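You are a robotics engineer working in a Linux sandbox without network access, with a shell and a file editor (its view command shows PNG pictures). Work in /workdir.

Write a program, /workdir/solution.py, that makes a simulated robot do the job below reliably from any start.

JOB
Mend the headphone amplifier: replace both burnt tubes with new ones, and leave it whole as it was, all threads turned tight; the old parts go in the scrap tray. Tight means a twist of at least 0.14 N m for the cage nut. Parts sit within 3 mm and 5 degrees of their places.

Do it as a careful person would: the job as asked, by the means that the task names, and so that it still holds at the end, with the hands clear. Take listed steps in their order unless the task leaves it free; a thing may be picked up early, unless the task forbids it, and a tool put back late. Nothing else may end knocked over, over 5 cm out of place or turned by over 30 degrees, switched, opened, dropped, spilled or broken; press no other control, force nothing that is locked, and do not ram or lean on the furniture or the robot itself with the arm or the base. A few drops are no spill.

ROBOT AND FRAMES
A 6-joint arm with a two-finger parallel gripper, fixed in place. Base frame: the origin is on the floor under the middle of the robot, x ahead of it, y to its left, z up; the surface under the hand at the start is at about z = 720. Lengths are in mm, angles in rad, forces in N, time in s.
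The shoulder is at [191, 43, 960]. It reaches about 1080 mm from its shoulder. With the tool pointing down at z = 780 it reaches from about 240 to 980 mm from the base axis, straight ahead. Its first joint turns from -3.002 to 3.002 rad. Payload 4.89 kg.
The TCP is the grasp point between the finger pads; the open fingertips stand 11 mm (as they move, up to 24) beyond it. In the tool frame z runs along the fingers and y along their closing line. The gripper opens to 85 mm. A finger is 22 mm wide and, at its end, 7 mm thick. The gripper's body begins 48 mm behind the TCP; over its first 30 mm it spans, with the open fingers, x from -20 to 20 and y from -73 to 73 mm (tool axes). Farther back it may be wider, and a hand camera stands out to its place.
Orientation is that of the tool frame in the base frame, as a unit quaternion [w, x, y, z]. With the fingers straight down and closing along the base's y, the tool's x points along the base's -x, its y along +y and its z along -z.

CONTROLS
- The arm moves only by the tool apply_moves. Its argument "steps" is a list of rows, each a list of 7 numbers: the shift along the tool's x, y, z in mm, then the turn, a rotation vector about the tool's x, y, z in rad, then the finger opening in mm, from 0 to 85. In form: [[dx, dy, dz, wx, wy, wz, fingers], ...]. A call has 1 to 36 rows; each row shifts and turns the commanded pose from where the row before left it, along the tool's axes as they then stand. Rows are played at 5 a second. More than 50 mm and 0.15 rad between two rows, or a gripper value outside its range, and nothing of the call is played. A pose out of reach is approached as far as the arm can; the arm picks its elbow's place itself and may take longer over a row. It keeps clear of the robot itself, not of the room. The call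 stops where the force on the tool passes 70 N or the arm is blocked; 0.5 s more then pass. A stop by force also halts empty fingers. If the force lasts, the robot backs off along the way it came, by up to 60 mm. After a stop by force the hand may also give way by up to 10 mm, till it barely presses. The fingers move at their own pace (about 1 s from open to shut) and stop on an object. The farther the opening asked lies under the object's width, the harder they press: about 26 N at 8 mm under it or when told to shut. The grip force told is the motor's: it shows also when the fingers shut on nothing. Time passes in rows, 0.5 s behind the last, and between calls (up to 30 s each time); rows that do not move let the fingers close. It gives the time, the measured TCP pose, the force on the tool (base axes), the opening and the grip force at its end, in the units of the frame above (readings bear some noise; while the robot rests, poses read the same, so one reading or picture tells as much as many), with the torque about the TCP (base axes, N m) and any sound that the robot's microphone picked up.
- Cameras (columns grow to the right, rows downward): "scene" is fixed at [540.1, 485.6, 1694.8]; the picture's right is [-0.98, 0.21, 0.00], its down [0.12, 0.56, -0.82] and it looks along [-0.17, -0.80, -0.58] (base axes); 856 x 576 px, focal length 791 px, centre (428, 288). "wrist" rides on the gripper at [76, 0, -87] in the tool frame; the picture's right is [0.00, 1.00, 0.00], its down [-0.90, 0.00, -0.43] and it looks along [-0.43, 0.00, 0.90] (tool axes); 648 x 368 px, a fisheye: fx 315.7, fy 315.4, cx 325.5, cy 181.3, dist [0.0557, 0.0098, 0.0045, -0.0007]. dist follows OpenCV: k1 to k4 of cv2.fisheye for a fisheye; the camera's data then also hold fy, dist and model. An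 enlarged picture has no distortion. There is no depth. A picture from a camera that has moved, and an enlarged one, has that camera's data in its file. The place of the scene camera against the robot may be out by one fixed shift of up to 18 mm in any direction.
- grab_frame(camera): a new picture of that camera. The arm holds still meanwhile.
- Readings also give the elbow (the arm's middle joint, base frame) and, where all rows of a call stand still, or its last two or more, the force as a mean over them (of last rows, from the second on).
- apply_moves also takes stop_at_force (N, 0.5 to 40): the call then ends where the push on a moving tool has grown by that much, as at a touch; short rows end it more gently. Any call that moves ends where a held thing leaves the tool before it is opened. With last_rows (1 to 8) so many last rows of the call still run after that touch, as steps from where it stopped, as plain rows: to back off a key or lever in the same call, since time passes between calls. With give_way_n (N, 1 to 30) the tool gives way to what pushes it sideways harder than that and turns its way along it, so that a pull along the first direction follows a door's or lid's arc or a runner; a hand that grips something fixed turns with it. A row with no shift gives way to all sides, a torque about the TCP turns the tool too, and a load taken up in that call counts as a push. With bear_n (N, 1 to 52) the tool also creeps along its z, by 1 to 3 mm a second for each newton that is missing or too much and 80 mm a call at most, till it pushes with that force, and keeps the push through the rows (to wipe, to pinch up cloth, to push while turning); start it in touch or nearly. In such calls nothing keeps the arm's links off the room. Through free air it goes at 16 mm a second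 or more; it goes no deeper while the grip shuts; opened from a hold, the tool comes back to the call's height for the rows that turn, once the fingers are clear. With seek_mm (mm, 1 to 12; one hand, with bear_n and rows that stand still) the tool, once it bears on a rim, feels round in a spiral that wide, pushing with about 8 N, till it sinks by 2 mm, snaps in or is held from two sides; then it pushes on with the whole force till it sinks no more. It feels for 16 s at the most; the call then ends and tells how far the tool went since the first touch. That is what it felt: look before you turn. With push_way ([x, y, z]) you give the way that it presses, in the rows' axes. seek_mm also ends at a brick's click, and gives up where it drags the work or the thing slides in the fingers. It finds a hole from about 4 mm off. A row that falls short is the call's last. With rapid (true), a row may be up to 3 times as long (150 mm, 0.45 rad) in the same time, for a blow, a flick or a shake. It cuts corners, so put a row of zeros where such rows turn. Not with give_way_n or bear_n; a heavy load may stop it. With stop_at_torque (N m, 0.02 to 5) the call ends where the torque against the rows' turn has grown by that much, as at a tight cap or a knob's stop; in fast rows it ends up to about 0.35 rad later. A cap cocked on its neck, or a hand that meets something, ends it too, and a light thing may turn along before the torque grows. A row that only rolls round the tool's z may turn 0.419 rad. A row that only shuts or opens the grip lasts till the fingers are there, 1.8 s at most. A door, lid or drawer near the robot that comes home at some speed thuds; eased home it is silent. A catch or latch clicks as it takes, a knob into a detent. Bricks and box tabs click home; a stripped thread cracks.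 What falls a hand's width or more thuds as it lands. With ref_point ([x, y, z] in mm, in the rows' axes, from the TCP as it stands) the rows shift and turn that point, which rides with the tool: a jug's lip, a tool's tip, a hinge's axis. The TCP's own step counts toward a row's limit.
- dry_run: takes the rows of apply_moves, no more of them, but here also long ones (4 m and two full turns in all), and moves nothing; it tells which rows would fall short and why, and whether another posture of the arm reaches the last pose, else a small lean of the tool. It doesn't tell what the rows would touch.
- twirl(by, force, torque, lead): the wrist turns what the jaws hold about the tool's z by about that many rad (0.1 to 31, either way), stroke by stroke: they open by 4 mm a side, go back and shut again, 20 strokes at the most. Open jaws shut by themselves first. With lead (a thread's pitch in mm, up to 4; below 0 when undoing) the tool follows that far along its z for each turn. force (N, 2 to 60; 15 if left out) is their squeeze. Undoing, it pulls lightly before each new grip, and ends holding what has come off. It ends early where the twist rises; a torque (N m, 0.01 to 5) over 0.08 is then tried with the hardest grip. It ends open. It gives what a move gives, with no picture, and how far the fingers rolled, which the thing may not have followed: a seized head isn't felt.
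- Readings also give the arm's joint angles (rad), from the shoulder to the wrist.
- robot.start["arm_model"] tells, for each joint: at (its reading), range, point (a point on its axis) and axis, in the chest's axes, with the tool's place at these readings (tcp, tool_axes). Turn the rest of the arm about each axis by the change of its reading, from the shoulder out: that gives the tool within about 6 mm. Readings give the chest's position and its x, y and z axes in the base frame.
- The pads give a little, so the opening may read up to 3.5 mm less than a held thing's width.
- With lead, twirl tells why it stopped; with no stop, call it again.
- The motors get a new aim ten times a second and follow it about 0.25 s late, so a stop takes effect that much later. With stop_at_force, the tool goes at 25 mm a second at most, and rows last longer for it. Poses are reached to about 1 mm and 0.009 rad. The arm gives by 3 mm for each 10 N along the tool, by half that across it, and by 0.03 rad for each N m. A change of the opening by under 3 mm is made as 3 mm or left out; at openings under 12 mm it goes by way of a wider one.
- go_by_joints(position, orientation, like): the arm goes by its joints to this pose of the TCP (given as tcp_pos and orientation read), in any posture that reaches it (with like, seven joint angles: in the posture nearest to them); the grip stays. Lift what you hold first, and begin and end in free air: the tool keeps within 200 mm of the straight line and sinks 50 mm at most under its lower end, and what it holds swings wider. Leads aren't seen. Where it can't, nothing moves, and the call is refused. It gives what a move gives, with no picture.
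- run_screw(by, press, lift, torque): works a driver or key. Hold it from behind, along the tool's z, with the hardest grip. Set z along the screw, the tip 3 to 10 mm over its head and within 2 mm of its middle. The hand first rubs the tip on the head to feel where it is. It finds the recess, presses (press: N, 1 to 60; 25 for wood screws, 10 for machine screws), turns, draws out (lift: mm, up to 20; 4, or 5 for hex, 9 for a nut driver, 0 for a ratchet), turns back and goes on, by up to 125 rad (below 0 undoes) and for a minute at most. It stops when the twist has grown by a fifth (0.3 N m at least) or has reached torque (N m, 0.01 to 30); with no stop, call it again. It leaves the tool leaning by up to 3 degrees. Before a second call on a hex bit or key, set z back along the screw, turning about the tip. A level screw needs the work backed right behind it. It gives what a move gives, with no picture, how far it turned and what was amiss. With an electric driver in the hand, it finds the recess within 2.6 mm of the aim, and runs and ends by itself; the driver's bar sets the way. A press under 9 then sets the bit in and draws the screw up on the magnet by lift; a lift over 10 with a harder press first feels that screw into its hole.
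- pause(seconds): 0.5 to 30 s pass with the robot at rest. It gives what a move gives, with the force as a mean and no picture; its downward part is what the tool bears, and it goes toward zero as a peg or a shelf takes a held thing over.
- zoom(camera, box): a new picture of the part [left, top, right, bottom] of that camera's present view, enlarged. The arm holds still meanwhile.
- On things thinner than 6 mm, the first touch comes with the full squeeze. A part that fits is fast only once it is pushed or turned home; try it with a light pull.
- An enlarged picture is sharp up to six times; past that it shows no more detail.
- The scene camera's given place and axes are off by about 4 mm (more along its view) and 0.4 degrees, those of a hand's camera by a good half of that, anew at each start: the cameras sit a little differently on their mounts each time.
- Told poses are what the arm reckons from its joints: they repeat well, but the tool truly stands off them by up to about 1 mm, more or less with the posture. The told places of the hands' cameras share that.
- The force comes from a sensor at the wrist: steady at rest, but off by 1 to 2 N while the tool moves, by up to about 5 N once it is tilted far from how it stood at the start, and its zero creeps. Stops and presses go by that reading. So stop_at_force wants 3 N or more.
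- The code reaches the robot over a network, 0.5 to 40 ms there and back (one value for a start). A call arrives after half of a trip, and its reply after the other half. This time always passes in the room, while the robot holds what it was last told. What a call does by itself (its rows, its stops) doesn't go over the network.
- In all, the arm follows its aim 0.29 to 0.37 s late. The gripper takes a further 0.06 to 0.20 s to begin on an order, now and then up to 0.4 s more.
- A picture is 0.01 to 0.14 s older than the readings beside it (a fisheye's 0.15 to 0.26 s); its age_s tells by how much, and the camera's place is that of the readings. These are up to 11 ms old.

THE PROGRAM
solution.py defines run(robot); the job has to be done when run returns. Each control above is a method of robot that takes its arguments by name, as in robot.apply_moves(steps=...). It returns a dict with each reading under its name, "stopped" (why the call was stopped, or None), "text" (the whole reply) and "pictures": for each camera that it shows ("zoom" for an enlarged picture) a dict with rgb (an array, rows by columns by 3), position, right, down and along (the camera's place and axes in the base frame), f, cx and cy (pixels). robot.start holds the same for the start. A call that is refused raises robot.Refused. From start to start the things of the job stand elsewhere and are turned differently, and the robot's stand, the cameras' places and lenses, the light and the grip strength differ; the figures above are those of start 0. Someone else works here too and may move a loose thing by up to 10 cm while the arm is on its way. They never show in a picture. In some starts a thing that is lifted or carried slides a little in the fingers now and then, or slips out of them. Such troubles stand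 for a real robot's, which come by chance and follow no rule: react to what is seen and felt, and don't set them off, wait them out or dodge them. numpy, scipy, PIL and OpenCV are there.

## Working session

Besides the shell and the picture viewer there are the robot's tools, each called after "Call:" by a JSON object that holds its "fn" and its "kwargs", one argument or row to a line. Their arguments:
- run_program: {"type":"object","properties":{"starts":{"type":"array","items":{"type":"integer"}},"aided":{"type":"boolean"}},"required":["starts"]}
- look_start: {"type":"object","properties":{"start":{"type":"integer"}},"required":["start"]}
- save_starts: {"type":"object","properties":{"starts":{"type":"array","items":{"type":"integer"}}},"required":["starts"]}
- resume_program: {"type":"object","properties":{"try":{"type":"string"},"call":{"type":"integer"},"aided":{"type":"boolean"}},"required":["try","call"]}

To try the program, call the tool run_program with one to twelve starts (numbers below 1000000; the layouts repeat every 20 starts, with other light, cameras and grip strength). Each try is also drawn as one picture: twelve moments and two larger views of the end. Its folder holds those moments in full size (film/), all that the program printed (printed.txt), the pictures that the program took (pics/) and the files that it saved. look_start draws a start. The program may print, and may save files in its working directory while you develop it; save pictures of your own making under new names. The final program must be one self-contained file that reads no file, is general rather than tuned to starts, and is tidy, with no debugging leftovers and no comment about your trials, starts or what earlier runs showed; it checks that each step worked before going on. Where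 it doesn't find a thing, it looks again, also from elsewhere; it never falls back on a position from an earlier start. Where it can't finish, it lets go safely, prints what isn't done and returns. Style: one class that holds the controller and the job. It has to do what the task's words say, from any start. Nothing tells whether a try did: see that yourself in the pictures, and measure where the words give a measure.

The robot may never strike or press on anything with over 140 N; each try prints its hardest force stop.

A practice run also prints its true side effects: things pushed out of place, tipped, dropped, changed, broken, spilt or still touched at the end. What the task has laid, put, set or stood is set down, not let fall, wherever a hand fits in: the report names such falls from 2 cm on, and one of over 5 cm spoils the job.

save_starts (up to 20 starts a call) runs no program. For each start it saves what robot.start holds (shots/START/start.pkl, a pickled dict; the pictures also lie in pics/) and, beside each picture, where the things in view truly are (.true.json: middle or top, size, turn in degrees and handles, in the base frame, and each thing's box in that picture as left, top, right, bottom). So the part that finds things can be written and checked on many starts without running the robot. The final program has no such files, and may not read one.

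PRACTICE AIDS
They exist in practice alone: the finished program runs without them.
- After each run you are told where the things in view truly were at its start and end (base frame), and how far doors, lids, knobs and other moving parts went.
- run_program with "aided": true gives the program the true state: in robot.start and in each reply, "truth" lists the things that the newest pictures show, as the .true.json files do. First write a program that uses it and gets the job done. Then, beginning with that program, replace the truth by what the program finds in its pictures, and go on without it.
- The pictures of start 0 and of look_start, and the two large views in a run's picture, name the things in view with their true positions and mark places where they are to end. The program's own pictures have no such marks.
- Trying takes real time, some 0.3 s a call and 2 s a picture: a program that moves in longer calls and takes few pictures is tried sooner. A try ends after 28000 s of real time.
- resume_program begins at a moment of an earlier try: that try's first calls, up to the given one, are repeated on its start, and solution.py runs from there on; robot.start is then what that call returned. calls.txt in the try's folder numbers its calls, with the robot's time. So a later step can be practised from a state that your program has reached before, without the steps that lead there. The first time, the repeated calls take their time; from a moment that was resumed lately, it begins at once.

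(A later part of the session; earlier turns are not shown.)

```bash
cd /workdir && sed -n 420,860p dev/main.py
```

```text
    tones = sample(view.tone, pixels[None])[0]
    return float(np.mean([likeness(tones[i], form.spots[i][3]) for i in np.flatnonzero(seen)]))


def colour_search(views, spots, centre, radius, yaws, taken=()):
    """The level pose within radius of a point, and off the taken places, where the spots' colours fit best."""
    size = max(np.hypot(x, y) for x, y, _, _ in spots)
    step = float(np.clip(size / 12, 2, 4))
    inner, pad = int(radius / step), int(size / step) + 2
    axis = np.arange(-inner - pad, inner + pad + 1) * step
    xs, ys = np.meshgrid(centre[0] + axis, centre[1] + axis, indexing="ij")
    layers = {}
    for z, colour in {spot[2:] for spot in spots}:
        total, count = 0.004, 0.01
        for view in views:
            pixels = project(view, np.dstack([xs, ys, np.full(xs.shape, centre[2] + z)]))
            seen = in_sight(view, pixels, view.bodies)
            total, count = total + seen * likeness(sample(view.tone, pixels), colour), count + seen
        layers[z, colour] = cv2.GaussianBlur((total / count).astype(np.float32), (0, 0), 0.8)
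    xs, ys = xs[pad:-pad, pad:-pad], ys[pad:-pad, pad:-pad]
    allowed = np.hypot(xs - centre[0], ys - centre[1]) <= radius
    for place in taken:
        allowed &= np.hypot(xs - place[0, 3], ys - place[1, 3]) > 14
    found = []
    for yaw in yaws:
        cells = np.rint(apply(level(yaw=yaw), [spot[:3] for spot in spots])[:, :2] / step).astype(int) + pad
        score = allowed * sum(layers[spot[2:]][i:i + len(xs), j:j + len(xs)] for spot, (i, j) in zip(spots, cells))
        best = np.unravel_index(score.argmax(), score.shape)
        found.append((score[best], xs[best], ys[best], centre[2], yaw))
    return level(*max(found)[1:])


def visible_edges(view, form, place):
    """The shape's edge samples that a view shows, with their pixels, normals and pixels per mm."""
    eye = view.camera[:3, 3]
    edges = outline(form, apply(inverse(place), eye))
    points = apply(place, edges[:, :3])
    pixels = project(view, points)
    along = project(view, points + 0.1 * edges[:, 3:] @ place[:3, :3].T) - pixels
    scale = view.focal[0] / np.linalg.norm(points - eye, axis=1)
    keep = in_picture(view, pixels) & (np.linalg.norm(along, axis=1) > 0.025 * scale)
    keep &= ~hidden(eye, points, [(form.solids, place, -0.35)] + view.bodies)
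    return edges[keep], pixels[keep], unit(along[keep])[:, ::-1] * [1, -1], scale[keep]


def edge_offsets(view, pixels, normals, reach):
    """For each sample the distance in pixels to the likeliest edge within reach along its normal, and its weight."""
    span = int(np.ceil(reach.max())) + 1
    steps = np.arange(-span, span + 1.0)
    probes = pixels[:, None] + steps[:, None] * normals[:, None]
    gx, gy = sample(view.gx, probes), sample(view.gy, probes)
    nx, ny = normals[:, None, :1], normals[:, None, 1:]
    across = np.sqrt(((gx * nx + gy * ny) ** 2).mean(-1))
    along = np.sqrt(((gx * ny - gy * nx) ** 2).mean(-1))
    left, middle, right = across[:, :-2], across[:, 1:-1], across[:, 2:]
    strength = np.maximum(middle - 1.5 * along[:, 1:-1], 0) * ((middle >= left) & (middle > right))
    away = steps[1:-1] / reach[:, None]
    best = (np.sqrt(strength) * np.maximum(1.2 - away ** 2, 0)).argmax(1)
    pick = np.arange(len(best)), best
    curve = np.minimum(left[pick] - 2 * middle[pick] + right[pick], -1e-9)
    offset = steps[1:-1][best] + np.clip(0.5 * (left[pick] - right[pick]) / curve, -0.5, 0.5)
    return offset, np.clip(strength[pick] / 0.012 - 0.4, 0, 1) * (np.abs(offset) < 1.2 * reach)


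def after_moves(place, points, moves):
    """Where points of a thing at a pose lie after each of the moves: shifts, then turns, in its frame."""
    turned = points @ Rotation.from_rotvec(moves[:, 3:]).as_matrix().transpose(0, 2, 1)
    return apply(place, turned + moves[:, None, :3])


def edge_judge(view, form, place, blur):
    """A function that tells of moves of a shape how well each lines it up with the view's edges."""
    edges, _, _, scale = visible_edges(view, form, place)
    if len(edges) < 10:
        return lambda moves: -np.linalg.norm(moves, axis=1) / 1000
    edges = edges[::1 + len(edges) // (250 if blur < 2 else 80)]
    gx, gy = view.gx, view.gy
    power = (gx * gx + gy * gy).mean(-1) + 0.015 ** 2
    field = cv2.GaussianBlur(np.dstack([(gy * gy - gx * gx).mean(-1) / power, -2 * (gx * gy).mean(-1) / power]),
                             (0, 0), max(0.8, blur * np.median(scale)))

    def judge(moves):
        pixels, ahead = (project(view, after_moves(place, edges[:, :3] + step * edges[:, 3:], moves)) for step in (0, 1))
        along, grain = unit(ahead - pixels).T, sample(field, pixels).T
        return (grain[0] * (along[0] ** 2 - along[1] ** 2) + grain[1] * 2 * along[0] * along[1]).mean(0)
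    return judge


def colour_judge(view, form, place):
    """A function that tells of moves of a shape how well each fits its colours, with other colours round it."""
    points, colours = np.array([spot[:3] for spot in form.spots], float), np.array([spot[3] for spot in form.spots])
    clear = np.zeros(view.size[::-1], np.float32)
    clear[:] = in_sight(view, np.dstack(np.indices(clear.shape)[::-1]), view.bodies)
    fields = {colour: cv2.GaussianBlur((likeness(view.tone, colour) - 0.3) * clear, (0, 0), 3)
              for colour in set(colours) - {"green"}}

    def judge(moves):
        pixels = project(view, after_moves(place, points, moves))
        return (sum(sample(field, pixels[:, colours == colour]).mean(1) for colour, field in fields.items())
                - sample(fields[colours[0]], pixels[:, colours == "green"]).mean(1))
    return judge


def scan_edges(view, form, place, spans, step):
    """Of all moves within the spans, the one that lines the shape up best."""
    lever = np.linalg.norm(form.edges[:, :3], axis=1).max()
    counts = np.ceil(np.multiply(spans, [1, 1, 1, lever, lever, lever]) / step).astype(int)
    moves = np.array(list(itertools.product(*(np.linspace(-s, s, 2 * n + 1) for s, n in zip(spans, counts)))))
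    judge = edge_judge(view, form, place, step / 2)
    best = moves[np.concatenate([judge(chunk) for chunk in np.array_split(moves, 1 + len(moves) // 2000)]).argmax()]
    return place @ pose(best[:3], best[3:])


def evolve(judges, place, spans):
    """The pose within the spans round a given one that the judges like best, bred from many random moves."""
    def cost(moves):
        return -sum(judge(moves.T) for judge in judges)

    moves = np.random.default_rng(0).uniform(-1, 1, (8000, 6)) * spans
    first = moves[np.concatenate([cost(chunk.T) for chunk in np.split(moves, 4)]).argsort()[:150]]
    best = differential_evolution(cost, np.outer(spans, SIDES), strategy="rand1bin", maxiter=120, tol=0.002, init=first,
                                  recombination=0.9, seed=0, polish=False, updating="deferred", vectorized=True).x
    return place @ pose(best[:3], best[3:])


def fit_edges(views, form, place, slack, start=None):
    """Refine a pose on edges, held to it by a prior of the given widths; also gives the share of edges found."""
    widths, nudges = np.maximum(slack, 1e-6), np.repeat([0.05, 0.0005], 3)
    first = np.eye(4) if start is None else inverse(place) @ start
    state = np.r_[first[:3, 3], turn_of(first)]

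    def moved(values):
        return place @ pose(values[:3], values[3:])

    for reach in (1.6, 1.2, 0.8, 0.6, 0.45, 0.45):
        terms = []
        for view in views:
            edges, pixels, normals, scale = visible_edges(view, form, moved(state))
            if len(edges) >= 10:
                limit = np.maximum(reach * scale, 1.2 + reach)
                shifts = project(view, after_moves(place, edges[:, :3], state + np.diag(nudges))) - pixels
                terms.append((*edge_offsets(view, pixels, normals, limit), limit, (shifts * normals).sum(-1).T / nudges))
        if not terms:
            return place, 0.0
        (offset, weight, limit, slope), change = map(np.concatenate, zip(*terms)), np.zeros(6)
        for _ in range(5):
            miss = np.abs(offset - slope @ change) / limit
            trust = weight * np.maximum(1 - miss ** 2, 0) ** 2 / (1 + (3 * miss) ** 2) / (0.7 * limit) ** 2
            change = np.linalg.solve((slope.T * trust) @ slope + np.diag(widths ** -2.0),
                                     (slope.T * trust) @ offset - state / widths ** 2)
        state += change
    return moved(state), float(np.mean(weight * (miss < 0.65)))


def measure(view, form, place, spans, step, slack=None):
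    """A shape's pose near the given one, and the share of its edges that bear it out."""
    start = scan_edges(view, form, place, spans, step)
    return fit_edges([view], form, place, spans if slack is None else slack, start)


def tumbled(views, form, roll, near, radius, bodies):
    """The share of edges found and the pose of a shape that fell near a pose, among bodies, and rolled about so far."""
    middle, rolled = np.mean([spot[2] for spot in form.spots]), pose(turn=(roll, 0, 0))
    form, axes = shifted(form, 0, 0, -middle), np.abs(rolled[:3, :3].T)
    place = level(*near[:2, 3], TABLE + 90, yaw_of(near)) @ level(y=-middle * np.sin(roll)) @ rolled
    for shifts, turning, blur in (([radius, radius, 90], [0.9, 0.7, 1.6], 6), ([30, 30, 30], [0.4, 0.15, 0.2], 2.5),
                                  ([15, 10, 10], [0.2, 0.08, 0.06], 1), ([4, 4, 4], [0.1, 0.04, 0.02], 0.6)):
        judges = [colour_judge(view, form, place) for view in views]
        judges += [edge_judge(among(view, bodies if blur < 2 else []), form, place, blur) for view in views]
        place = evolve(judges, place, np.r_[axes @ shifts, axes @ turning])
    place, share = fit_edges([among(view, bodies) for view in views], form, place, [3, 3, 3, 0.1, 0.03, 0.03])
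    return share, place @ level(z=-middle)


def solve_mount(sightings, place):
    """The change of the camera's mount with which several views agree on a pose: change, pose and misfit in mm."""
    widths = np.array([6, 6, 0.3, 0.002, 0.002, 0.05, 3, 3, 3, 0.005, 0.005, 0.005])

    def misfit(state):
        moved, mount = place @ pose(state[:3], state[3:6]), pose(state[6:9], state[9:])
        return np.concatenate([((project(view, apply(moved, edges[:, :3]), view.camera @ mount) - pixels)
                                * normals).sum(1) / scale for view, (edges, pixels, normals, scale) in sightings])

    best = least_squares(lambda state: np.r_[misfit(state), state / widths], np.zeros(12), x_scale=widths).x
    return pose(best[6:9], best[9:]), place @ pose(best[:3], best[3:6]), np.sqrt(np.mean(misfit(best) ** 2))


# ---------------------------------------------------------------- things

def thing(name, form, holder=None, local=None, **facts):
    """A thing at a pose in its holder's frame, or in the base frame if it stands by itself."""
    return SimpleNamespace(name=name, form=form, holder=holder, local=local, lost=False, **facts)


def where(item):
    return item.local if item.holder is None else where(item.holder) @ item.local


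def height_of(form):
    return max(solid[5] for solid in form.solids)


# How each kind of part is handled. grip: the TCP over its foot; width and opening: of the jaws; turns: ways round
# to grip it; lift: the straight pull that frees it; touch: its height over the seat at first contact; push: N.
KINDS = {
    "cage nut": dict(form=NUT, grip=26, width=21, opening=32, turns=8, lift=20, touch=6, push=0, mate=STUD_TIP),
    "cage": dict(form=CAGE, grip=136, width=14, opening=36, turns=2, lift=130, touch=0, push=0, mate=None),
    "cap": dict(form=CAP, grip=26, width=16, opening=30, turns=24, lift=28, touch=1, push=16, mate=PIN_TIP),
    "retainer": dict(form=RETAINER, grip=21, width=34, opening=48, turns=2, lift=32, touch=0, push=0, mate=None),
    "tube": dict(form=TUBE, grip=63, width=29, opening=44, turns=24, lift=30, touch=2, push=24, mate=SOCKET_RIM),
}
# Grips for a part that lies askew: where the fingertips go, how wide the part is there, and the hand's leans.
KINDS["cage"]["holds"] = [(level(z=111.5), 14, (0,)), (level(z=120.5, yaw=np.pi / 2), 48, (-LEAN, 0, LEAN))]
KINDS["retainer"]["holds"] = (
    [(level(x, 0, 1.5), 34, (-0.5, -0.25, 0, 0.25, 0.5)) for x in (-70, -52, -26, 0, 26, 52, 70)]
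    + [(pose((x, s * 7, 4), (-s * np.pi / 2, 0, 0)), 8, (-0.4, 0, 0.4)) for x in (-70, -52, 0, 52, 70) for s in SIDES])
SEEK = [(0, 0), (0, 0)] + [tuple(p) for radius, n in ((1.1, 6), (2.2, 8)) for p in ring(radius, 0, count=n)[:, :2]]


class Mender:
    """The arm's controller, what it knows of the bench, and the job. A step that fails raises RuntimeError."""

    def __init__(self, robot):
        self.robot = robot
        self.hand, self.held, self.aim = thing("hand", None), None, None
        self.read(robot.start)
        self.opening = self.grasp = min(self.gap, 85.0)
        self.green, self.mount = None, np.eye(4)
        self.lens = make_view(robot.start["pictures"]["wrist"], np.eye(4), 100.0)
        self.lens.camera = inverse(self.tool) @ self.lens.camera
        self.free, self.inland, self.elbow_room = np.zeros(CELLS, bool), np.zeros(CELLS), np.full(CELLS, 999.0)

        self.amplifier = thing("amplifier", joined(AMPLIFIER), turns=1)
        self.stand, self.tray = thing("tube stand", STAND, turns=2), thing("scrap tray", TRAY, turns=2)
        self.nuts = [self.part("cage nut", s * STUD, 157) for s in SIDES]
        self.cage, self.retainer = self.part("cage", 0, 47), self.part("retainer", 0, 124)
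        self.caps = [self.part("cap", s * PIN, 133) for s in SIDES]
        self.burnt = [self.part("tube", s * SOCKET, 47, "burnt tube") for s in SIDES]
        self.new = [self.part("tube", s * SOCKET, 47, "new tube") for s in SIDES]
        for tube, side in zip(self.new, SIDES):
            tube.holder, tube.local = self.stand, level(0, side * 33, 10)
        self.things = [self.amplifier, self.stand, self.tray, self.cage, self.retainer,
                       *self.nuts, *self.caps, *self.burnt, *self.new]

    def part(self, kind, x, z, name=None):
        return thing(name or kind, holder=self.amplifier, local=level(x, 0, z), seat=level(x, 0, z), **KINDS[kind])

    # ------------------------------------------------------------ moving

    @property
    def tool(self):
        return self.hand.local

    def read(self, reply):
        """Take in the readings. The aim, the pose last commanded, is drawn towards the measured pose."""
        w, x, y, z = reply["orientation"]
        self.hand.local = pose(reply["tcp_pos"], Rotation.from_quat([x, y, z, w]).as_rotvec())
        self.gap, self.roll, self.twist = reply["finger_gap"], reply["joint angles"][-1], reply["torque"][2]
        off = np.eye(4) if self.aim is None or reply["stopped"] else inverse(self.tool) @ self.aim
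        self.aim = self.tool @ pose(np.clip(off[:3, 3] / 2, -0.7, 0.7), np.clip(turn_of(off) / 2, -0.002, 0.002))

    def play(self, rows, **limits):
        """Play rows and make sure that what was held still is."""
        reply = self.robot.apply_moves(steps=np.array(rows, float).tolist(), **limits)
        for row in rows:
            self.aim = self.aim @ pose(row[:3], row[3:6])
        self.read(reply)
        if self.held and self.gap < self.grasp - 4.5:
            part, self.held = self.held, None
            part.holder, part.local, part.lost = None, where(part), True
            raise RuntimeError(f"the {part.name} slipped out of the fingers")
        return reply

    def row(self, down=0.0, roll=0.0):
        return [0, 0, down, 0, 0, roll, self.opening]

    def rolling(self, angle, lead=0.0, step=0.415):
        count = max(1, int(np.ceil(abs(angle) / step)))
        return [self.row(lead * angle / count / (2 * np.pi), angle / count)] * count

    def jaws(self, opening):
        self.opening = opening
        self.play([self.row()])

    def follow(self, poses, **limits):
        """Move through the poses; gives the reply of the last call."""
        for first in range(0, len(poses), 36):
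            chunk = poses[first:first + 36]
            steps = [inverse(a) @ b for a, b in zip([self.aim] + chunk, chunk)]
            reply = self.play([[*step[:3, 3], *turn_of(step), self.opening] for step in steps], **limits)
            if reply["stopped"]:
                break
        return reply

    def go(self, *corners):
        """Move through free air by way of the corners and come to rest."""
        step = 40 if self.held else 47
        legs = [swing(a, b, step) for a, b in zip((self.aim, *corners), corners)]
        reply = self.follow(sum(legs, []) + [corners[-1]] * 2)
        if reply["stopped"]:
            raise RuntimeError("the arm was stopped on its way")

    def feel(self, rise, force, step=2.0, way=UP):
        """Move straight up or down until the force has grown by so much; gives the reply if it did."""
        count = max(1, int(np.ceil(abs(rise) / step)))
        poses = [pose(way * rise * (i + 1) / count) @ self.aim for i in range(count)]
        reply = self.follow(poses, stop_at_force=force)
        return reply if reply["stopped"] else None

    def settle(self, target):
        """Go to a pose. The first joint's coarse steps leave a sideways miss, which a tilt of the wrist takes out."""
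        self.go(target)
        side = level(yaw=posture(target).bearing)[:3, 1]
        for _ in range(2):
            miss = np.clip((target[:3, 3] - self.tool[:3, 3]) @ side, -2, 2)
            if abs(miss) < 0.3:
                return
            wrist = self.aim[:3, 3] - WRIST * self.aim[:3, 2]
            self.follow([pose(wrist, np.cross(side, UP) * miss / WRIST) @ pose(-wrist) @ self.aim])

    def above(self, tool, least=CLUTTER + 25):
        """The pose lifted, where need be, until the hand and its load clear everything on the bench."""
        top = max([least] + [where(item)[2, 3] + height_of(item.form) for item in self.known(self.held)])
        points = points_in(gripper(0) + WRIST_AND_CAMERA, 100)
        if self.held:
            points = np.vstack([points, apply(self.held.local, points_in(self.held.form.solids, 100))])
        return within_reach(raised(tool, max(0, top + 18 - apply(tool, points)[:, 2].min())))

    def cross(self, target):
        """Rise and go over to a place above the target, the higher if the way leads over unknown things."""
        way = np.array([step[:3, 3] for step in swing(self.aim, target, 20) + [target]])
        least = TALL if on_map(self.elbow_room, way).min() < 25 else CLUTTER + 25
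        self.go(self.above(self.aim, least), self.above(target, least))

    def strain(self, tool, opening, part):
        """The cost of a tool pose: nearness to other things, to the end of the reach and of the wrist's roll."""
        points = apply(tool, points_in(gripper(opening) + WRIST_AND_CAMERA))
        gaps = [points[:, 2].min() - TABLE + 10]
        for item in self.known(part):
            if apart(where(item), tool) < 330:
                local = apply(inverse(where(item)), points)
                gaps += [clearance(local, solid) for solid in item.form.solids]
        gaps.append(np.maximum(on_map(self.elbow_room, points), points[:, 2] - CLUTTER).min() / 2 + 4)
        arm = posture(tool)
        spare = min(arm.spare, posture(raised(tool, 60)).spare)
        return (3 * (np.maximum(16 - np.array(gaps), 0) ** 2).sum() + 3 * max(20 - spare, 0) ** 2
                + 1e5 * (abs(arm.roll) > ROLL) + 12 * abs(arm.roll - self.roll) + 300 * np.linalg.norm(arm.lean))

    # ------------------------------------------------------------ seeing

    def known(self, *apart_from):
        """The things whose place is known."""
        def placed(item):
            return item.local is not None and not item.lost and (item.holder is None or placed(item.holder))
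        return [item for item in self.things if placed(item) and not any(item is other for other in apart_from)]

    def family(self, item):
        return [item] + [other for other in self.things if other.holder is item]

    def assembly(self, item):
        """A thing's shape with all that sits on it."""
        return joined([item.form] + [shifted(part.form, *part.local[:3, 3]) for part in self.family(item)[1:]])

    def look(self, at=None, size=216):
        """A picture from the hand camera, enlarged round a point if one is given."""
        if at is None:
            picture = self.robot.grab_frame(camera="wrist")["pictures"]["wrist"]
        else:
            middle = np.clip(project(self.lens, at, self.tool @ self.lens.camera), size / 2, self.lens.size - size / 2)
            box_ = np.r_[middle - size / 2, middle + size / 2].tolist()
            picture = self.robot.zoom(camera="wrist", box=box_)["pictures"]["zoom"]
        self.green = table_green(picture) if self.green is None else self.green
        view = make_view(picture, self.mount, 120.0 if self.green is None else self.green)
        view.hand = [(gripper(self.gap), self.tool, 0.8)]
        return view

    def hiding(self, view, *apart_from):
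        """The view, told what hides things in it: the hand and all known things but these."""
        view.bodies = view.hand + [(item.form.solids, where(item), 0.8) for item in self.known(*apart_from)]
        return view

    def confirm(self, item, view, guess, span=7):
        """Fit a free-standing thing near a guess, and take that as its place if edges and colours bear it out."""
        form = self.assembly(item)
        self.hiding(view, *self.family(item))
        place, share = measure(view, form, guess, [span, span, 0, 0, 0, span / 120 * (item.turns < 3)], 1.5)
        seen = share > 0.45 and colour_match(view, form, place) > 0.6
        if seen and (item.local is None or shift_between(item.local, place) > 2):
            item.local = place
        return seen

    def search(self, item, views, centre, radius):
        """Search the views for a free-standing thing on the table."""
        if item.turns > 2:
            yaws = [0.0]
        elif item.local is None:
            yaws = turns(120)
        else:
            yaws = yaw_of(item.local) + np.linspace(-1.5, 1.5, 61)
        for view in views:
            view.bodies = view.hand + ([(self.held.form.solids, where(self.held), 2)] if self.held else [])
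        taken = [where(other) for other in self.known(*self.family(item), self.held)]
        guess = colour_search(views, self.assembly(item).spots, (*centre, TABLE), radius, yaws, taken)
        nearest = sorted(views, key=lambda view: np.linalg.norm(project(view, guess[:3, 3]) - view.size * [0.5, 0.4]))
        return any(self.confirm(item, view, guess, 12) for view in nearest[:2])

    def find(self, item):
        """See where a free-standing thing is now, from here or else from higher up; gives the last view."""
        view = self.look()
        if self.confirm(item, view, item.local):
            return view
        x, y = item.local[:2, 3] - BASE
        views = []
        for turn in (0, -0.25, 0.25):
            self.cross(outlook(np.arctan2(y, x) + turn, np.clip(np.hypot(x, y), 380, 720), 1130))
            views.append(self.look())
            if self.search(item, views, item.local[:2, 3], 130 + 50 * len(views)):
                return views[-1]
        raise RuntimeError(f"the {item.name} was not found")

    def chart(self, view):
        """Which cells of the table's map a view shows green, and which it shows covered by something unknown."""
        rows, columns = np.indices(CELLS)
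        pixels = project(view, np.dstack([CORNER + CELL * np.dstack([columns, rows]), np.full(CELLS, TABLE)]))
        green = likeness(sample(view.tone, pixels), "green") > 0.3
        bodies = view.hand + [(item.form.solids, where(item), 9) for item in self.known()]
        other = (~green & in_sight(view, pixels, bodies)).astype(np.uint8)
        return green & in_picture(view, pixels), cv2.morphologyEx(other, cv2.MORPH_OPEN, np.ones((3, 3))) > 0

    def survey(self):
        """Find amplifier, stand and tray from high above, and map the free table top."""
        x, y = self.tool[:2, 3] - BASE
        bearing, views = np.arctan2(y, x), []
        self.go(within_reach(raised(self.aim, max(0, 1200 - self.aim[2, 3]))))
        for turn in (0, -0.7, 0.7, -1.4, 1.4):
            self.go(outlook(np.clip(bearing + turn, -1.9, 1.9), 560, 1230))
            views.append(self.look())
            if self.search(self.amplifier, views[-1:], self.tool[:2, 3], 520):
                break
        else:
            raise RuntimeError("the amplifier was not found")
```

```bash
cd /workdir && sed -n 860,1340p dev/main.py
```

```text
            raise RuntimeError("the amplifier was not found")
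        x, y = self.amplifier.local[:2, 3] - BASE
        side = np.sign(self.tool[1, 3] - self.amplifier.local[1, 3]) or 1
        for turn in (0.45, 0, -0.45):
            self.go(outlook(np.arctan2(y, x) + side * turn, 640, 1230))
            views.append(self.look())
        for item in (self.amplifier, self.tray, self.stand):
            if not self.search(item, views, self.amplifier.local[:2, 3], 150 if item is self.amplifier else 650):
                raise RuntimeError(f"the {item.name} was not found")
        self.map_table(views)

    def map_table(self, views):
        """Note which cells of the table top are free, and how far each is from the edge and from unknown things."""
        green, other = np.any([self.chart(view) for view in views], axis=0)
        _, labels, facts, _ = cv2.connectedComponentsWithStats(green.astype(np.uint8), connectivity=4)
        largest = np.argwhere(labels == 1 + facts[1:, cv2.CC_STAT_AREA].argmax())[:, ::-1].astype(np.int32)
        top = cv2.fillConvexPoly(np.zeros(CELLS, np.uint8), cv2.convexHull(largest), 1)
        clutter = cv2.morphologyEx(top * (other & ~green), cv2.MORPH_OPEN, np.ones((5, 5)))
        self.free = green & (top > 0)
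        self.inland, self.elbow_room = (CELL * cv2.distanceTransform(a, cv2.DIST_L2, 3) for a in (top, 1 - clutter))

    def calibrate(self):
        """Learn how the camera truly sits on the hand from three views of the closed amplifier."""
        form, sightings = self.assembly(self.amplifier), []
        for yaw in (np.pi / 2, np.pi, 0):
            self.cross(self.amplifier.local @ level(z=280, yaw=yaw) @ DOWN)
            view = self.hiding(self.look(apply(self.amplifier.local, (0, 10, 157)), 340), *self.family(self.amplifier))
            place, share = measure(view, form, self.amplifier.local, [10, 10, 4, 0, 0, 0.03], 1.6,
                                   [10, 10, 4, 0.01, 0.01, 0.03])
            if share < 0.5:
                self.find(self.amplifier)
                raise RuntimeError("the amplifier was not where it had been seen")
            sightings.append((view, visible_edges(view, form, place)))
        change, place, misfit = solve_mount(sightings, self.amplifier.local)
        if misfit > 0.6:
            raise RuntimeError("the views of the amplifier do not agree")
        self.mount = self.mount @ change
        self.amplifier.local = level(*place[:2, 3], TABLE, yaw_of(place))

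    def check_hold(self, view):
        """See how the held part lies between the fingers: it may have slid or tilted."""
        part = self.held
        view.bodies = view.hand
        middle = height_of(part.form) * 0.8
        form, place = shifted(part.form, 0, 0, -middle), where(part) @ level(z=middle)
        across = 4.9 if part.turns > 2 else 2.1
        start = scan_edges(view, form, raised(place, -2.8), [across, across, 7, 0, 0, 0], 0.7)
        place, share = fit_edges([view], form, place, [3, 3, 5, 0.01, 0.02, 0.01 * (part.turns < 3)], start)
        if share > 0.5:
            part.local = inverse(self.tool) @ place @ level(z=-middle)
        return share > 0.5

    def look_at(self, part, place):
        """An enlarged picture of a part at a pose and of what lies round it."""
        return self.look(apply(place, 0.6 * height_of(part.form) * UP), 216 if part.turns > 2 else 350)

    def inspect(self, part):
        """From just above, see that a part is where it is thought to be, and note its exact place."""
        view = self.hiding(self.look_at(part, where(part)), part)
        place, share = measure(view, part.form, where(part), [4, 4, 0, 0, 0, 0.03 * (part.turns < 3)], 0.8)
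        if share < 0.45:
            raise RuntimeError(f"the {part.name} is not where it should be")
        part.local = part.local @ inverse(where(part)) @ place

    def locate(self, part):
        """Look from four sides at where a part was lost, and see how it lies."""
        x, y = part.local[:2, 3]
        views = []
        for roll in np.array([2.3, 0.8, -0.8, -2.3]) * (np.sign(self.roll) or 1):
            yaw = posture(level(x, y, 1060) @ DOWN).bearing - roll
            self.cross(level(x, y, 1060, yaw) @ level(-60) @ DOWN)
            views.append(self.look(np.array([x, y, TABLE + 60]), 340))
            views[-1].bodies = views[-1].hand + [(TRAY.solids, self.tray.local, 2)]
        for radius in (90, 220):
            place, share = tumbled(views, part.form, part.local, radius)
            if share > 0.45:
                return place
        raise RuntimeError(f"the {part.name} was not found after it fell")

    # ------------------------------------------------------------ handling

    def approach(self, item, plan):
        """Go over the tool pose that a plan gives, and see from there that the thing it rests on has not moved."""
        for _ in range(4):
            before = item.local
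            self.cross(plan())
            self.find(item)
            if shift_between(before, item.local) < 10:
                return
        raise RuntimeError(f"the {item.name} keeps moving")

    def best_grip(self, part):
        """The least awkward grip, as a tool pose in the part's frame. A leaning hand reaches farther with a tube."""
        place = where(part)
        height = max(part.grip, TABLE + 1.5 + finger_reach(part.width) - place[2, 3])
        goal = self.tray if any(part is tube for tube in self.burnt) else self.amplifier
        spare = posture(raised(goal.local, 110) @ DOWN).spare
        options = []
        for lean in (0, -0.13, 0.13, -0.26, 0.26, -0.4, 0.4) if part.form is TUBE else (0,):
            for yaw in turns(part.turns):
                grip = level(z=height, yaw=yaw) @ pose(turn=(0, lean, 0)) @ DOWN
                short = max(40 - spare + WRIST * lean, 0)
                options.append((self.strain(place @ grip, part.opening, part) + short ** 2, grip))
        return min(options, key=lambda option: option[0])[1]

    def reach_for(self, part):
        """Find a part and bring the open jaws round it."""
        self.opening = part.opening
        self.approach(part.holder or part, lambda: where(part) @ self.best_grip(part))
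        grip = self.best_grip(part)
        hover = height_of(part.form) + 55 - grip[2, 3]
        self.go(self.above(where(part) @ grip), within_reach(raised(where(part) @ grip, hover)))
        self.inspect(part)
        target = where(part) @ grip
        self.settle(raised(target, height_of(part.form) + finger_reach(part.opening) + 8 - grip[2, 3]))
        self.feel(target[2, 3] - self.aim[2, 3], 6, step=4)
        if self.tool[2, 3] - target[2, 3] > 3:
            raise RuntimeError(f"the fingers met something over the {part.name}")

    def shut_on(self, part):
        """Shut the jaws on a part, and on two flats if it is a nut."""
        self.jaws(0)
        if abs(self.gap - part.width) > 3:
            raise RuntimeError(f"the jaws did not shut on the {part.name}")
        askew, way = FACE / 2 - np.arccos(min(self.gap / CORNERS, 1)), -np.sign(self.roll) or 1
        for turn in (askew, FACE - 2 * askew):
            if part.form is NUT and self.gap > FLATS + 0.7 and turn > 0.05:
                self.jaws(part.opening)
                self.play(self.rolling(way * turn) + [self.row()] * 2)
                self.jaws(0)

    def pick(self, part):
        """Take a part off the amplifier, out of the stand or up from the table."""
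        self.reach_for(part)
        place, lift = where(part), 15 if part.holder is None else part.lift
        if part.form is NUT and part.holder is self.amplifier:
            self.unscrew(part)
            place[2, 3] = self.tool[2, 3] - part.grip
        else:
            self.shut_on(part)
        if part.turns > 2:
            place = level(*place[:3, 3], posture(self.tool).yaw)
        self.take_up(part, place, lift)

    def take_up(self, part, place, lift):
        """Lift the part that the jaws have shut on at a place."""
        part.holder, part.local, part.lost = self.hand, inverse(self.tool) @ place, False
        self.held, self.grasp = part, self.gap
        if self.feel(lift, 30, step=4):
            raise RuntimeError(f"the {part.name} does not come free")

    def let_go(self, holder, place):
        """Leave the held part, which rests at a place on a holder or on the table, and draw the hand back."""
        part, self.held = self.held, None
        part.holder, part.local = holder, place if holder is None else inverse(where(holder)) @ place
        self.withdraw(part)

    def withdraw(self, part):
        """Open the jaws and draw the hand back from a part."""
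        self.jaws(self.gap + PLAY)
        back = where(part)[2, 3] + height_of(part.form) + 58 - self.aim[2, 3]
        self.go(within_reach(self.aim @ level(z=-back)))

    def best_place(self, options):
        """Of (cost, pose) options for the held part, the pose that suits the hand best."""
        part = self.held
        return min(options, key=lambda o: o[0] + self.strain(o[1] @ inverse(part.local), self.gap + PLAY, part))[1]

    def berths(self, part, rest, others):
        """For each way round, the best place on the free table top for a part, with its cost."""
        blocked = (~self.free | (self.elbow_room < 30)).astype(np.uint8)
        for item, place in others:
            corners = (apply(place, points_in(item.form.solids, 100))[:, :2] - CORNER) / CELL
            hull = cv2.convexHull(np.rint(corners).astype(np.int32))
            margin = 60 if item is self.cage else 10 if item.turns > 2 and part.turns > 2 else 30
            cv2.fillConvexPoly(blocked, hull, 1)
            cv2.polylines(blocked, [hull], True, 1, int(2 * margin / CELL))
        room = CELL * cv2.distanceTransform(1 - blocked, cv2.DIST_L2, 3)
        spots = CORNER + 2 * CELL * np.argwhere(room[::2, ::2] > 10)[:, ::-1]
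        radius, large = np.linalg.norm(spots - BASE, axis=1), part.turns < 3
        cost = (np.linalg.norm(spots - self.amplifier.local[:2, 3], axis=1) / 4
                + 10 * np.maximum(np.maximum(400 - radius, radius - 790), 0)
                + 5 * np.maximum(60 + 70 * large - on_map(self.inland, spots), 0))
        points = apply(rest, points_in(part.form.solids, 25))
        foot, rest = np.unique(points * [1, 1, 0], axis=0), raised(rest, -points[:, 2].min())
        options = []
        for yaw in turns(24):
            least = on_map(room, spots[:, None] + apply(level(yaw=yaw), foot)[:, :2]).min(1)
            total = cost + 0.5 * np.maximum(35 - least, 0) ** 2 + 2 * large * np.maximum(80 - least, 0)
            options.append((total.min(), level(*spots[total.argmin()], TABLE, yaw) @ rest))
        return options

    def parking(self):
        """A place on the table for the held part that leaves room for the hand and for the larger parts to come."""
        part = self.held
        others = [(item, where(item)) for item in self.known(part)]
        for larger in itertools.takewhile(lambda item: item is not part, (self.cage, self.retainer)):
            if larger.holder is self.amplifier:
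                others.append((larger, min(self.berths(larger, np.eye(4), others), key=lambda option: option[0])[1]))
        lean = posture(inverse(part.local)).lean
        rest = pose(turn=-unit(lean) * max(np.linalg.norm(lean) - LEAN - 0.05, 0))
        return self.best_place(self.berths(part, rest, others))

    def set_down(self, holder, place):
        """Lower the held part until it stands at a place, and let it go."""
        part = self.held
        target = place @ inverse(part.local)
        self.go(self.above(target), raised(target, 22))
        touched = self.feel(-30, 4)
        if not touched or where(part)[2, 3] - place[2, 3] > 13:
            raise RuntimeError(f"the {part.name} did not come to stand")
        self.let_go(holder, level(*where(part)[:2, 3], place[2, 3], yaw_of(place)))

    def park(self):
        """Stand the held part on the table, having seen from above that its place is free."""
        place = self.parking()
        for _ in range(3):
            self.cross(place @ inverse(self.held.local))
            view = self.look()
            rows, columns = np.indices(CELLS)
            near = np.hypot(*(CORNER + CELL * np.dstack([columns, rows]) - place[:2, 3]).transpose(2, 0, 1)) < 170
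            self.free &= ~(self.chart(view)[1] & near)
            before, place = place, self.parking()
            if apart(before, place) < 40:
                break
        self.set_down(None, place)

    def scrap(self):
        """Stand the held tube in the scrap tray."""
        def plan():
            options = [(abs(abs(y) - 35) + abs(x) + 3000 * any(
                apart(level(x, y), other.local) < 45 for other in self.family(self.tray)[1:]),
                self.tray.local @ level(x, y, 4, yaw)) for x in (-18, 0, 18) for y in (-50, -35, 0, 35, 50)
                for yaw in turns(12)]
            return self.best_place(options) @ inverse(self.held.local)

        self.approach(self.tray, plan)
        self.set_down(self.tray, plan() @ self.held.local)

    def mount_part(self):
        """Put the held part on its seat in the amplifier. Where it lands beside it, look again and try round it."""
        part, amplifier = self.held, self.amplifier
        ways = 1 if part is self.cage else 2 if part is self.retainer else 24
        places = [amplifier.local @ part.seat @ level(yaw=yaw) for yaw in turns(ways)]
        wound_back = [200 * posture(place @ inverse(part.local)).roll * (part.form is NUT) for place in places]
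        seat = inverse(amplifier.local) @ self.best_place(zip(wound_back, places))

        def target():
            return amplifier.local @ seat @ inverse(part.local)

        self.approach(amplifier, target)
        if part is self.cage:
            self.aim_at(part)
            self.settle(self.above(target()))
            if self.feel(target()[2, 3] + 36 - self.aim[2, 3], 8, step=5):
                raise RuntimeError("the cage met something on its way down")
        for offset in SEEK:
            self.go(raised(target(), 50 if part.form is TUBE else 36))
            self.aim_at(part)
            self.settle(raised(pose((*offset, 0)) @ target(), 24))
            if self.lower_onto(part, seat):
                return
            self.feel(target()[2, 3] + 24 - self.aim[2, 3], 20, step=4)
        raise RuntimeError(f"the {part.name} does not go on")

    def aim_at(self, part):
        """Measure the held part and the amplifier under it in one picture."""
        amplifier = self.amplifier
        view = self.look_at(part, raised(where(part), -10))
        self.check_hold(view)
        self.hiding(view, *self.family(amplifier))
        place, share = measure(view, self.assembly(amplifier), amplifier.local, [3, 3, 0, 0, 0, 0], 0.8,
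                               [1, 1, 0, 0, 0, 0.002])
        if share < 0.3:
            raise RuntimeError("the amplifier is not where it should be")
        if part.mate:
            mate = shifted(part.mate, part.seat[0, 3], 0, 0)
            closer, share = measure(self.hiding(view, amplifier), mate, place, [1.2, 1.2, 0, 0, 0, 0], 0.4)
            place = closer if share > 0.5 else place
        amplifier.local = place

    def lower_onto(self, part, seat):
        """Lower the held part onto its seat, make it fast and let it go; tells whether it went home."""
        place = self.amplifier.local @ seat

        def height():
            return where(part)[2, 3] - place[2, 3]

        self.feel(-height() - 4, 4)
        if height() > part.touch + 2.5:
            self.feel(-height() - 4, 8)
        if height() > part.touch + 2.5:
            self.check_hold(self.look_at(part, where(part)))
        if height() > part.touch + 3.5:
            return False
        if part.form is NUT:
            return self.screw_on(part)
        if part.push and not self.press_home(part):
            return False
        self.let_go(self.amplifier, self.amplifier.local @ part.seat)
        return True

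    def press_home(self, part):
        """Push until the part snaps in, or holds against a light pull."""
        for force in (part.push, part.push + 9):
            reply = self.feel(-force / 2 - 6, force, step=1.5)
            if reply and "snap" in str(reply.get("heard")) or self.feel(4, 3, step=1):
                return True
            self.feel(-8, 4)
        return False

    def recover(self, part):
        """Find a lost part; if it lies askew, on something or hemmed in, set it on the open table and look again."""
        if part.turns > 2:
            part.local = level(*part.local[:2, 3], TABLE)
            self.find(part)
        else:
            for _ in range(3):
                part.local = self.locate(part)
                corners = apply(part.local, points_in(part.form.solids[:1], 300))[::2]
                if np.abs(corners[:, 2] - TABLE).max() < 3:
                    part.local = level(*part.local[:2, 3], TABLE, yaw_of(part.local))
                    if self.strain(part.local @ self.best_grip(part), part.opening, part) < 700:
                        break
                self.rescue(part)
            else:
                raise RuntimeError(f"the {part.name} could not be set straight")
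        part.lost = False

    def best_hold(self, part):
        """The least awkward grip on a part that lies askew: a tool pose in its frame, and the width to grip."""
        options = []
        for (tips, width, leans), yaw in itertools.product(part.holds, turns(2)):
            for lean in leans:
                grip = tips @ level(yaw=yaw) @ pose(turn=(0, lean, 0)) @ level(z=finger_reach(width)) @ DOWN
                tool = part.local @ grip
                cost = sum(self.strain(tool @ level(z=-back), width + PLAY, part) for back in (0, 25))
                cost += 1e4 * max(np.linalg.norm(posture(tool).lean) - LEAN - 0.15, 0)
                options.append((cost + 150 * np.linalg.norm(posture(grip).lean), grip, width))
        return min(options, key=lambda option: option[0])[1:]

    def rescue(self, part):
        """Take a part however it lies and set it on the table, as nearly the right way up as the hand can lean."""
        grip, width = self.best_hold(part)
        target, self.opening = part.local @ grip, width + PLAY
        self.cross(target @ level(z=-70))
        self.go(target @ level(z=-70))
        self.feel(-70, 6, step=4, way=-target[:3, 2])
        if np.linalg.norm(self.tool[:3, 3] - target[:3, 3]) > 6:
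            raise RuntimeError(f"the fingers met something over the {part.name}")
        self.jaws(0)
        if abs(self.gap - width) > 3:
            raise RuntimeError(f"the jaws did not shut on the {part.name}")
        self.take_up(part, part.local, 100)
        self.park()
        part.lost = True

    # ------------------------------------------------------------ threads

    def regrip(self, nut, way, height):
        """Open the jaws, roll back by whole flats, centre them at a height over the nut's seat and shut them."""
        self.jaws(nut.opening - 2)
        self.play(self.rolling(-way * FACE * ((ROLL + way * self.roll) // FACE)) + [self.row()])
        miss = apply(inverse(self.tool), where(nut)[:3, 3] + (nut.grip + height) * UP)
        if np.linalg.norm(miss) > 0.9:
            self.play([[*miss, 0, 0, 0, self.opening]])
        self.shut_on(nut)

    def unscrew(self, nut):
        """Turn the nut off stroke by stroke, until a light pull lifts it."""
        height = 0.0
        for _ in range(13):
            self.regrip(nut, -1, height)
            stroke = ROLL + self.roll
            self.play(self.rolling(-stroke, PITCH))
            height += PITCH * stroke / (2 * np.pi)
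            if not self.feel(6, 4, step=1):
                return
        raise RuntimeError("the cage nut does not come off")

    def screw_on(self, nut):
        """Start the nut on its stud and turn it tight; tells whether the thread caught."""
        self.play(self.rolling(ROLL - self.roll, PITCH, 0.3), bear_n=4)
        caught = self.feel(5, 3.5, step=1)
        if not caught:
            self.feel(10, 10)
            return False
        self.held, nut.holder, nut.local = None, self.amplifier, nut.seat
        self.tighten(nut)
        self.withdraw(nut)
        return True

    def tighten(self, nut):
        """Run the nut down in long strokes, then turn it in short steps until the twist shows it tight."""
        height, zeros, twists, snug = nut.touch - PITCH, [], [0.0], 0
        for _ in range(60):
            if not zeros or self.roll > ROLL - 0.15:
                self.regrip(nut, 1, height)
                height = max(height - PITCH * (ROLL - self.roll) / (2 * np.pi), 0)
                zeros.append(self.twist)
            if snug:
                self.play(self.rolling(0.07) + [self.row()] * 2)
                twists.append(self.twist - np.median(zeros))
                if twists[-1] > TWIST or np.greater(twists, ENOUGH).sum() >= 3:
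                    return
                snug = 4 if twists[-1] > 0.06 else snug - 1
            else:
                stopped = self.play(self.rolling(ROLL - self.roll, PITCH), stop_at_torque=0.08)["stopped"]
                snug = 4 if stopped or self.twist - np.median(zeros) > 0.06 else 0
        raise RuntimeError("the cage nut does not come tight")

    # ------------------------------------------------------------ the job

    def persist(self, step, tries=4):
        """Do a step; after a mishap, get the hand clear and do it again."""
        for left in range(tries - 1, -1, -1):
            try:
                return step()
            except RuntimeError:
                if not left:
                    raise
                self.draw_back()

    def draw_back(self):
        if not self.held:
            self.jaws(min(max(self.gap + 12, 32), 85))
        self.feel(min(self.above(self.aim)[2, 3] - self.aim[2, 3] + 2, 130), 30, step=5)

    def move(self, part, put):
        """Take a part from wherever it is, put it somewhere and see that it is there."""
        def step():
            try:
                if part.lost:
                    self.recover(part)
                if self.held is not part:
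                    self.pick(part)
                put()
                if part.holder is not self.tray:
                    self.inspect(part)
            except RuntimeError:
                if part.turns < 3 and self.held is not part:
                    part.holder, part.local, part.lost = None, where(part), True
                raise
        self.persist(step, 5)

    def mend(self):
        steps = ([("take off a cage nut", nut, self.park) for nut in self.nuts]
                 + [("take off the cage", self.cage, self.park)]
                 + [("take off a cap", cap, self.park) for cap in self.caps]
                 + [("take off the retainer", self.retainer, self.park)]
                 + [("scrap a burnt tube", tube, self.scrap) for tube in self.burnt]
                 + [("fit a new tube", tube, self.mount_part) for tube in self.new]
                 + [("refit the retainer", self.retainer, self.mount_part)]
                 + [("refit a cap", cap, self.mount_part) for cap in self.caps]
                 + [("refit the cage", self.cage, self.mount_part)]
                 + [("tighten a cage nut", nut, self.mount_part) for nut in self.nuts])
        try:
            self.persist(self.survey, 2)
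            self.persist(self.calibrate)
            while steps:
                self.move(*steps[0][1:])
                steps.pop(0)
        except (RuntimeError, self.robot.Refused) as mishap:
            print(f"Stopped: {mishap}. Not done: {', '.join(step[0] for step in steps)}.")
        self.retire()

    def retire(self):
        """Put down what is still held and take the hand away."""
        try:
            self.draw_back()
            if self.held:
                self.persist(self.park)
            self.go(within_reach(raised(self.above(self.aim), 100)))
        except (RuntimeError, self.robot.Refused) as mishap:
            print(f"The hand could not be cleared: {mishap}.")


def run(robot):
    Mender(robot).mend()
```

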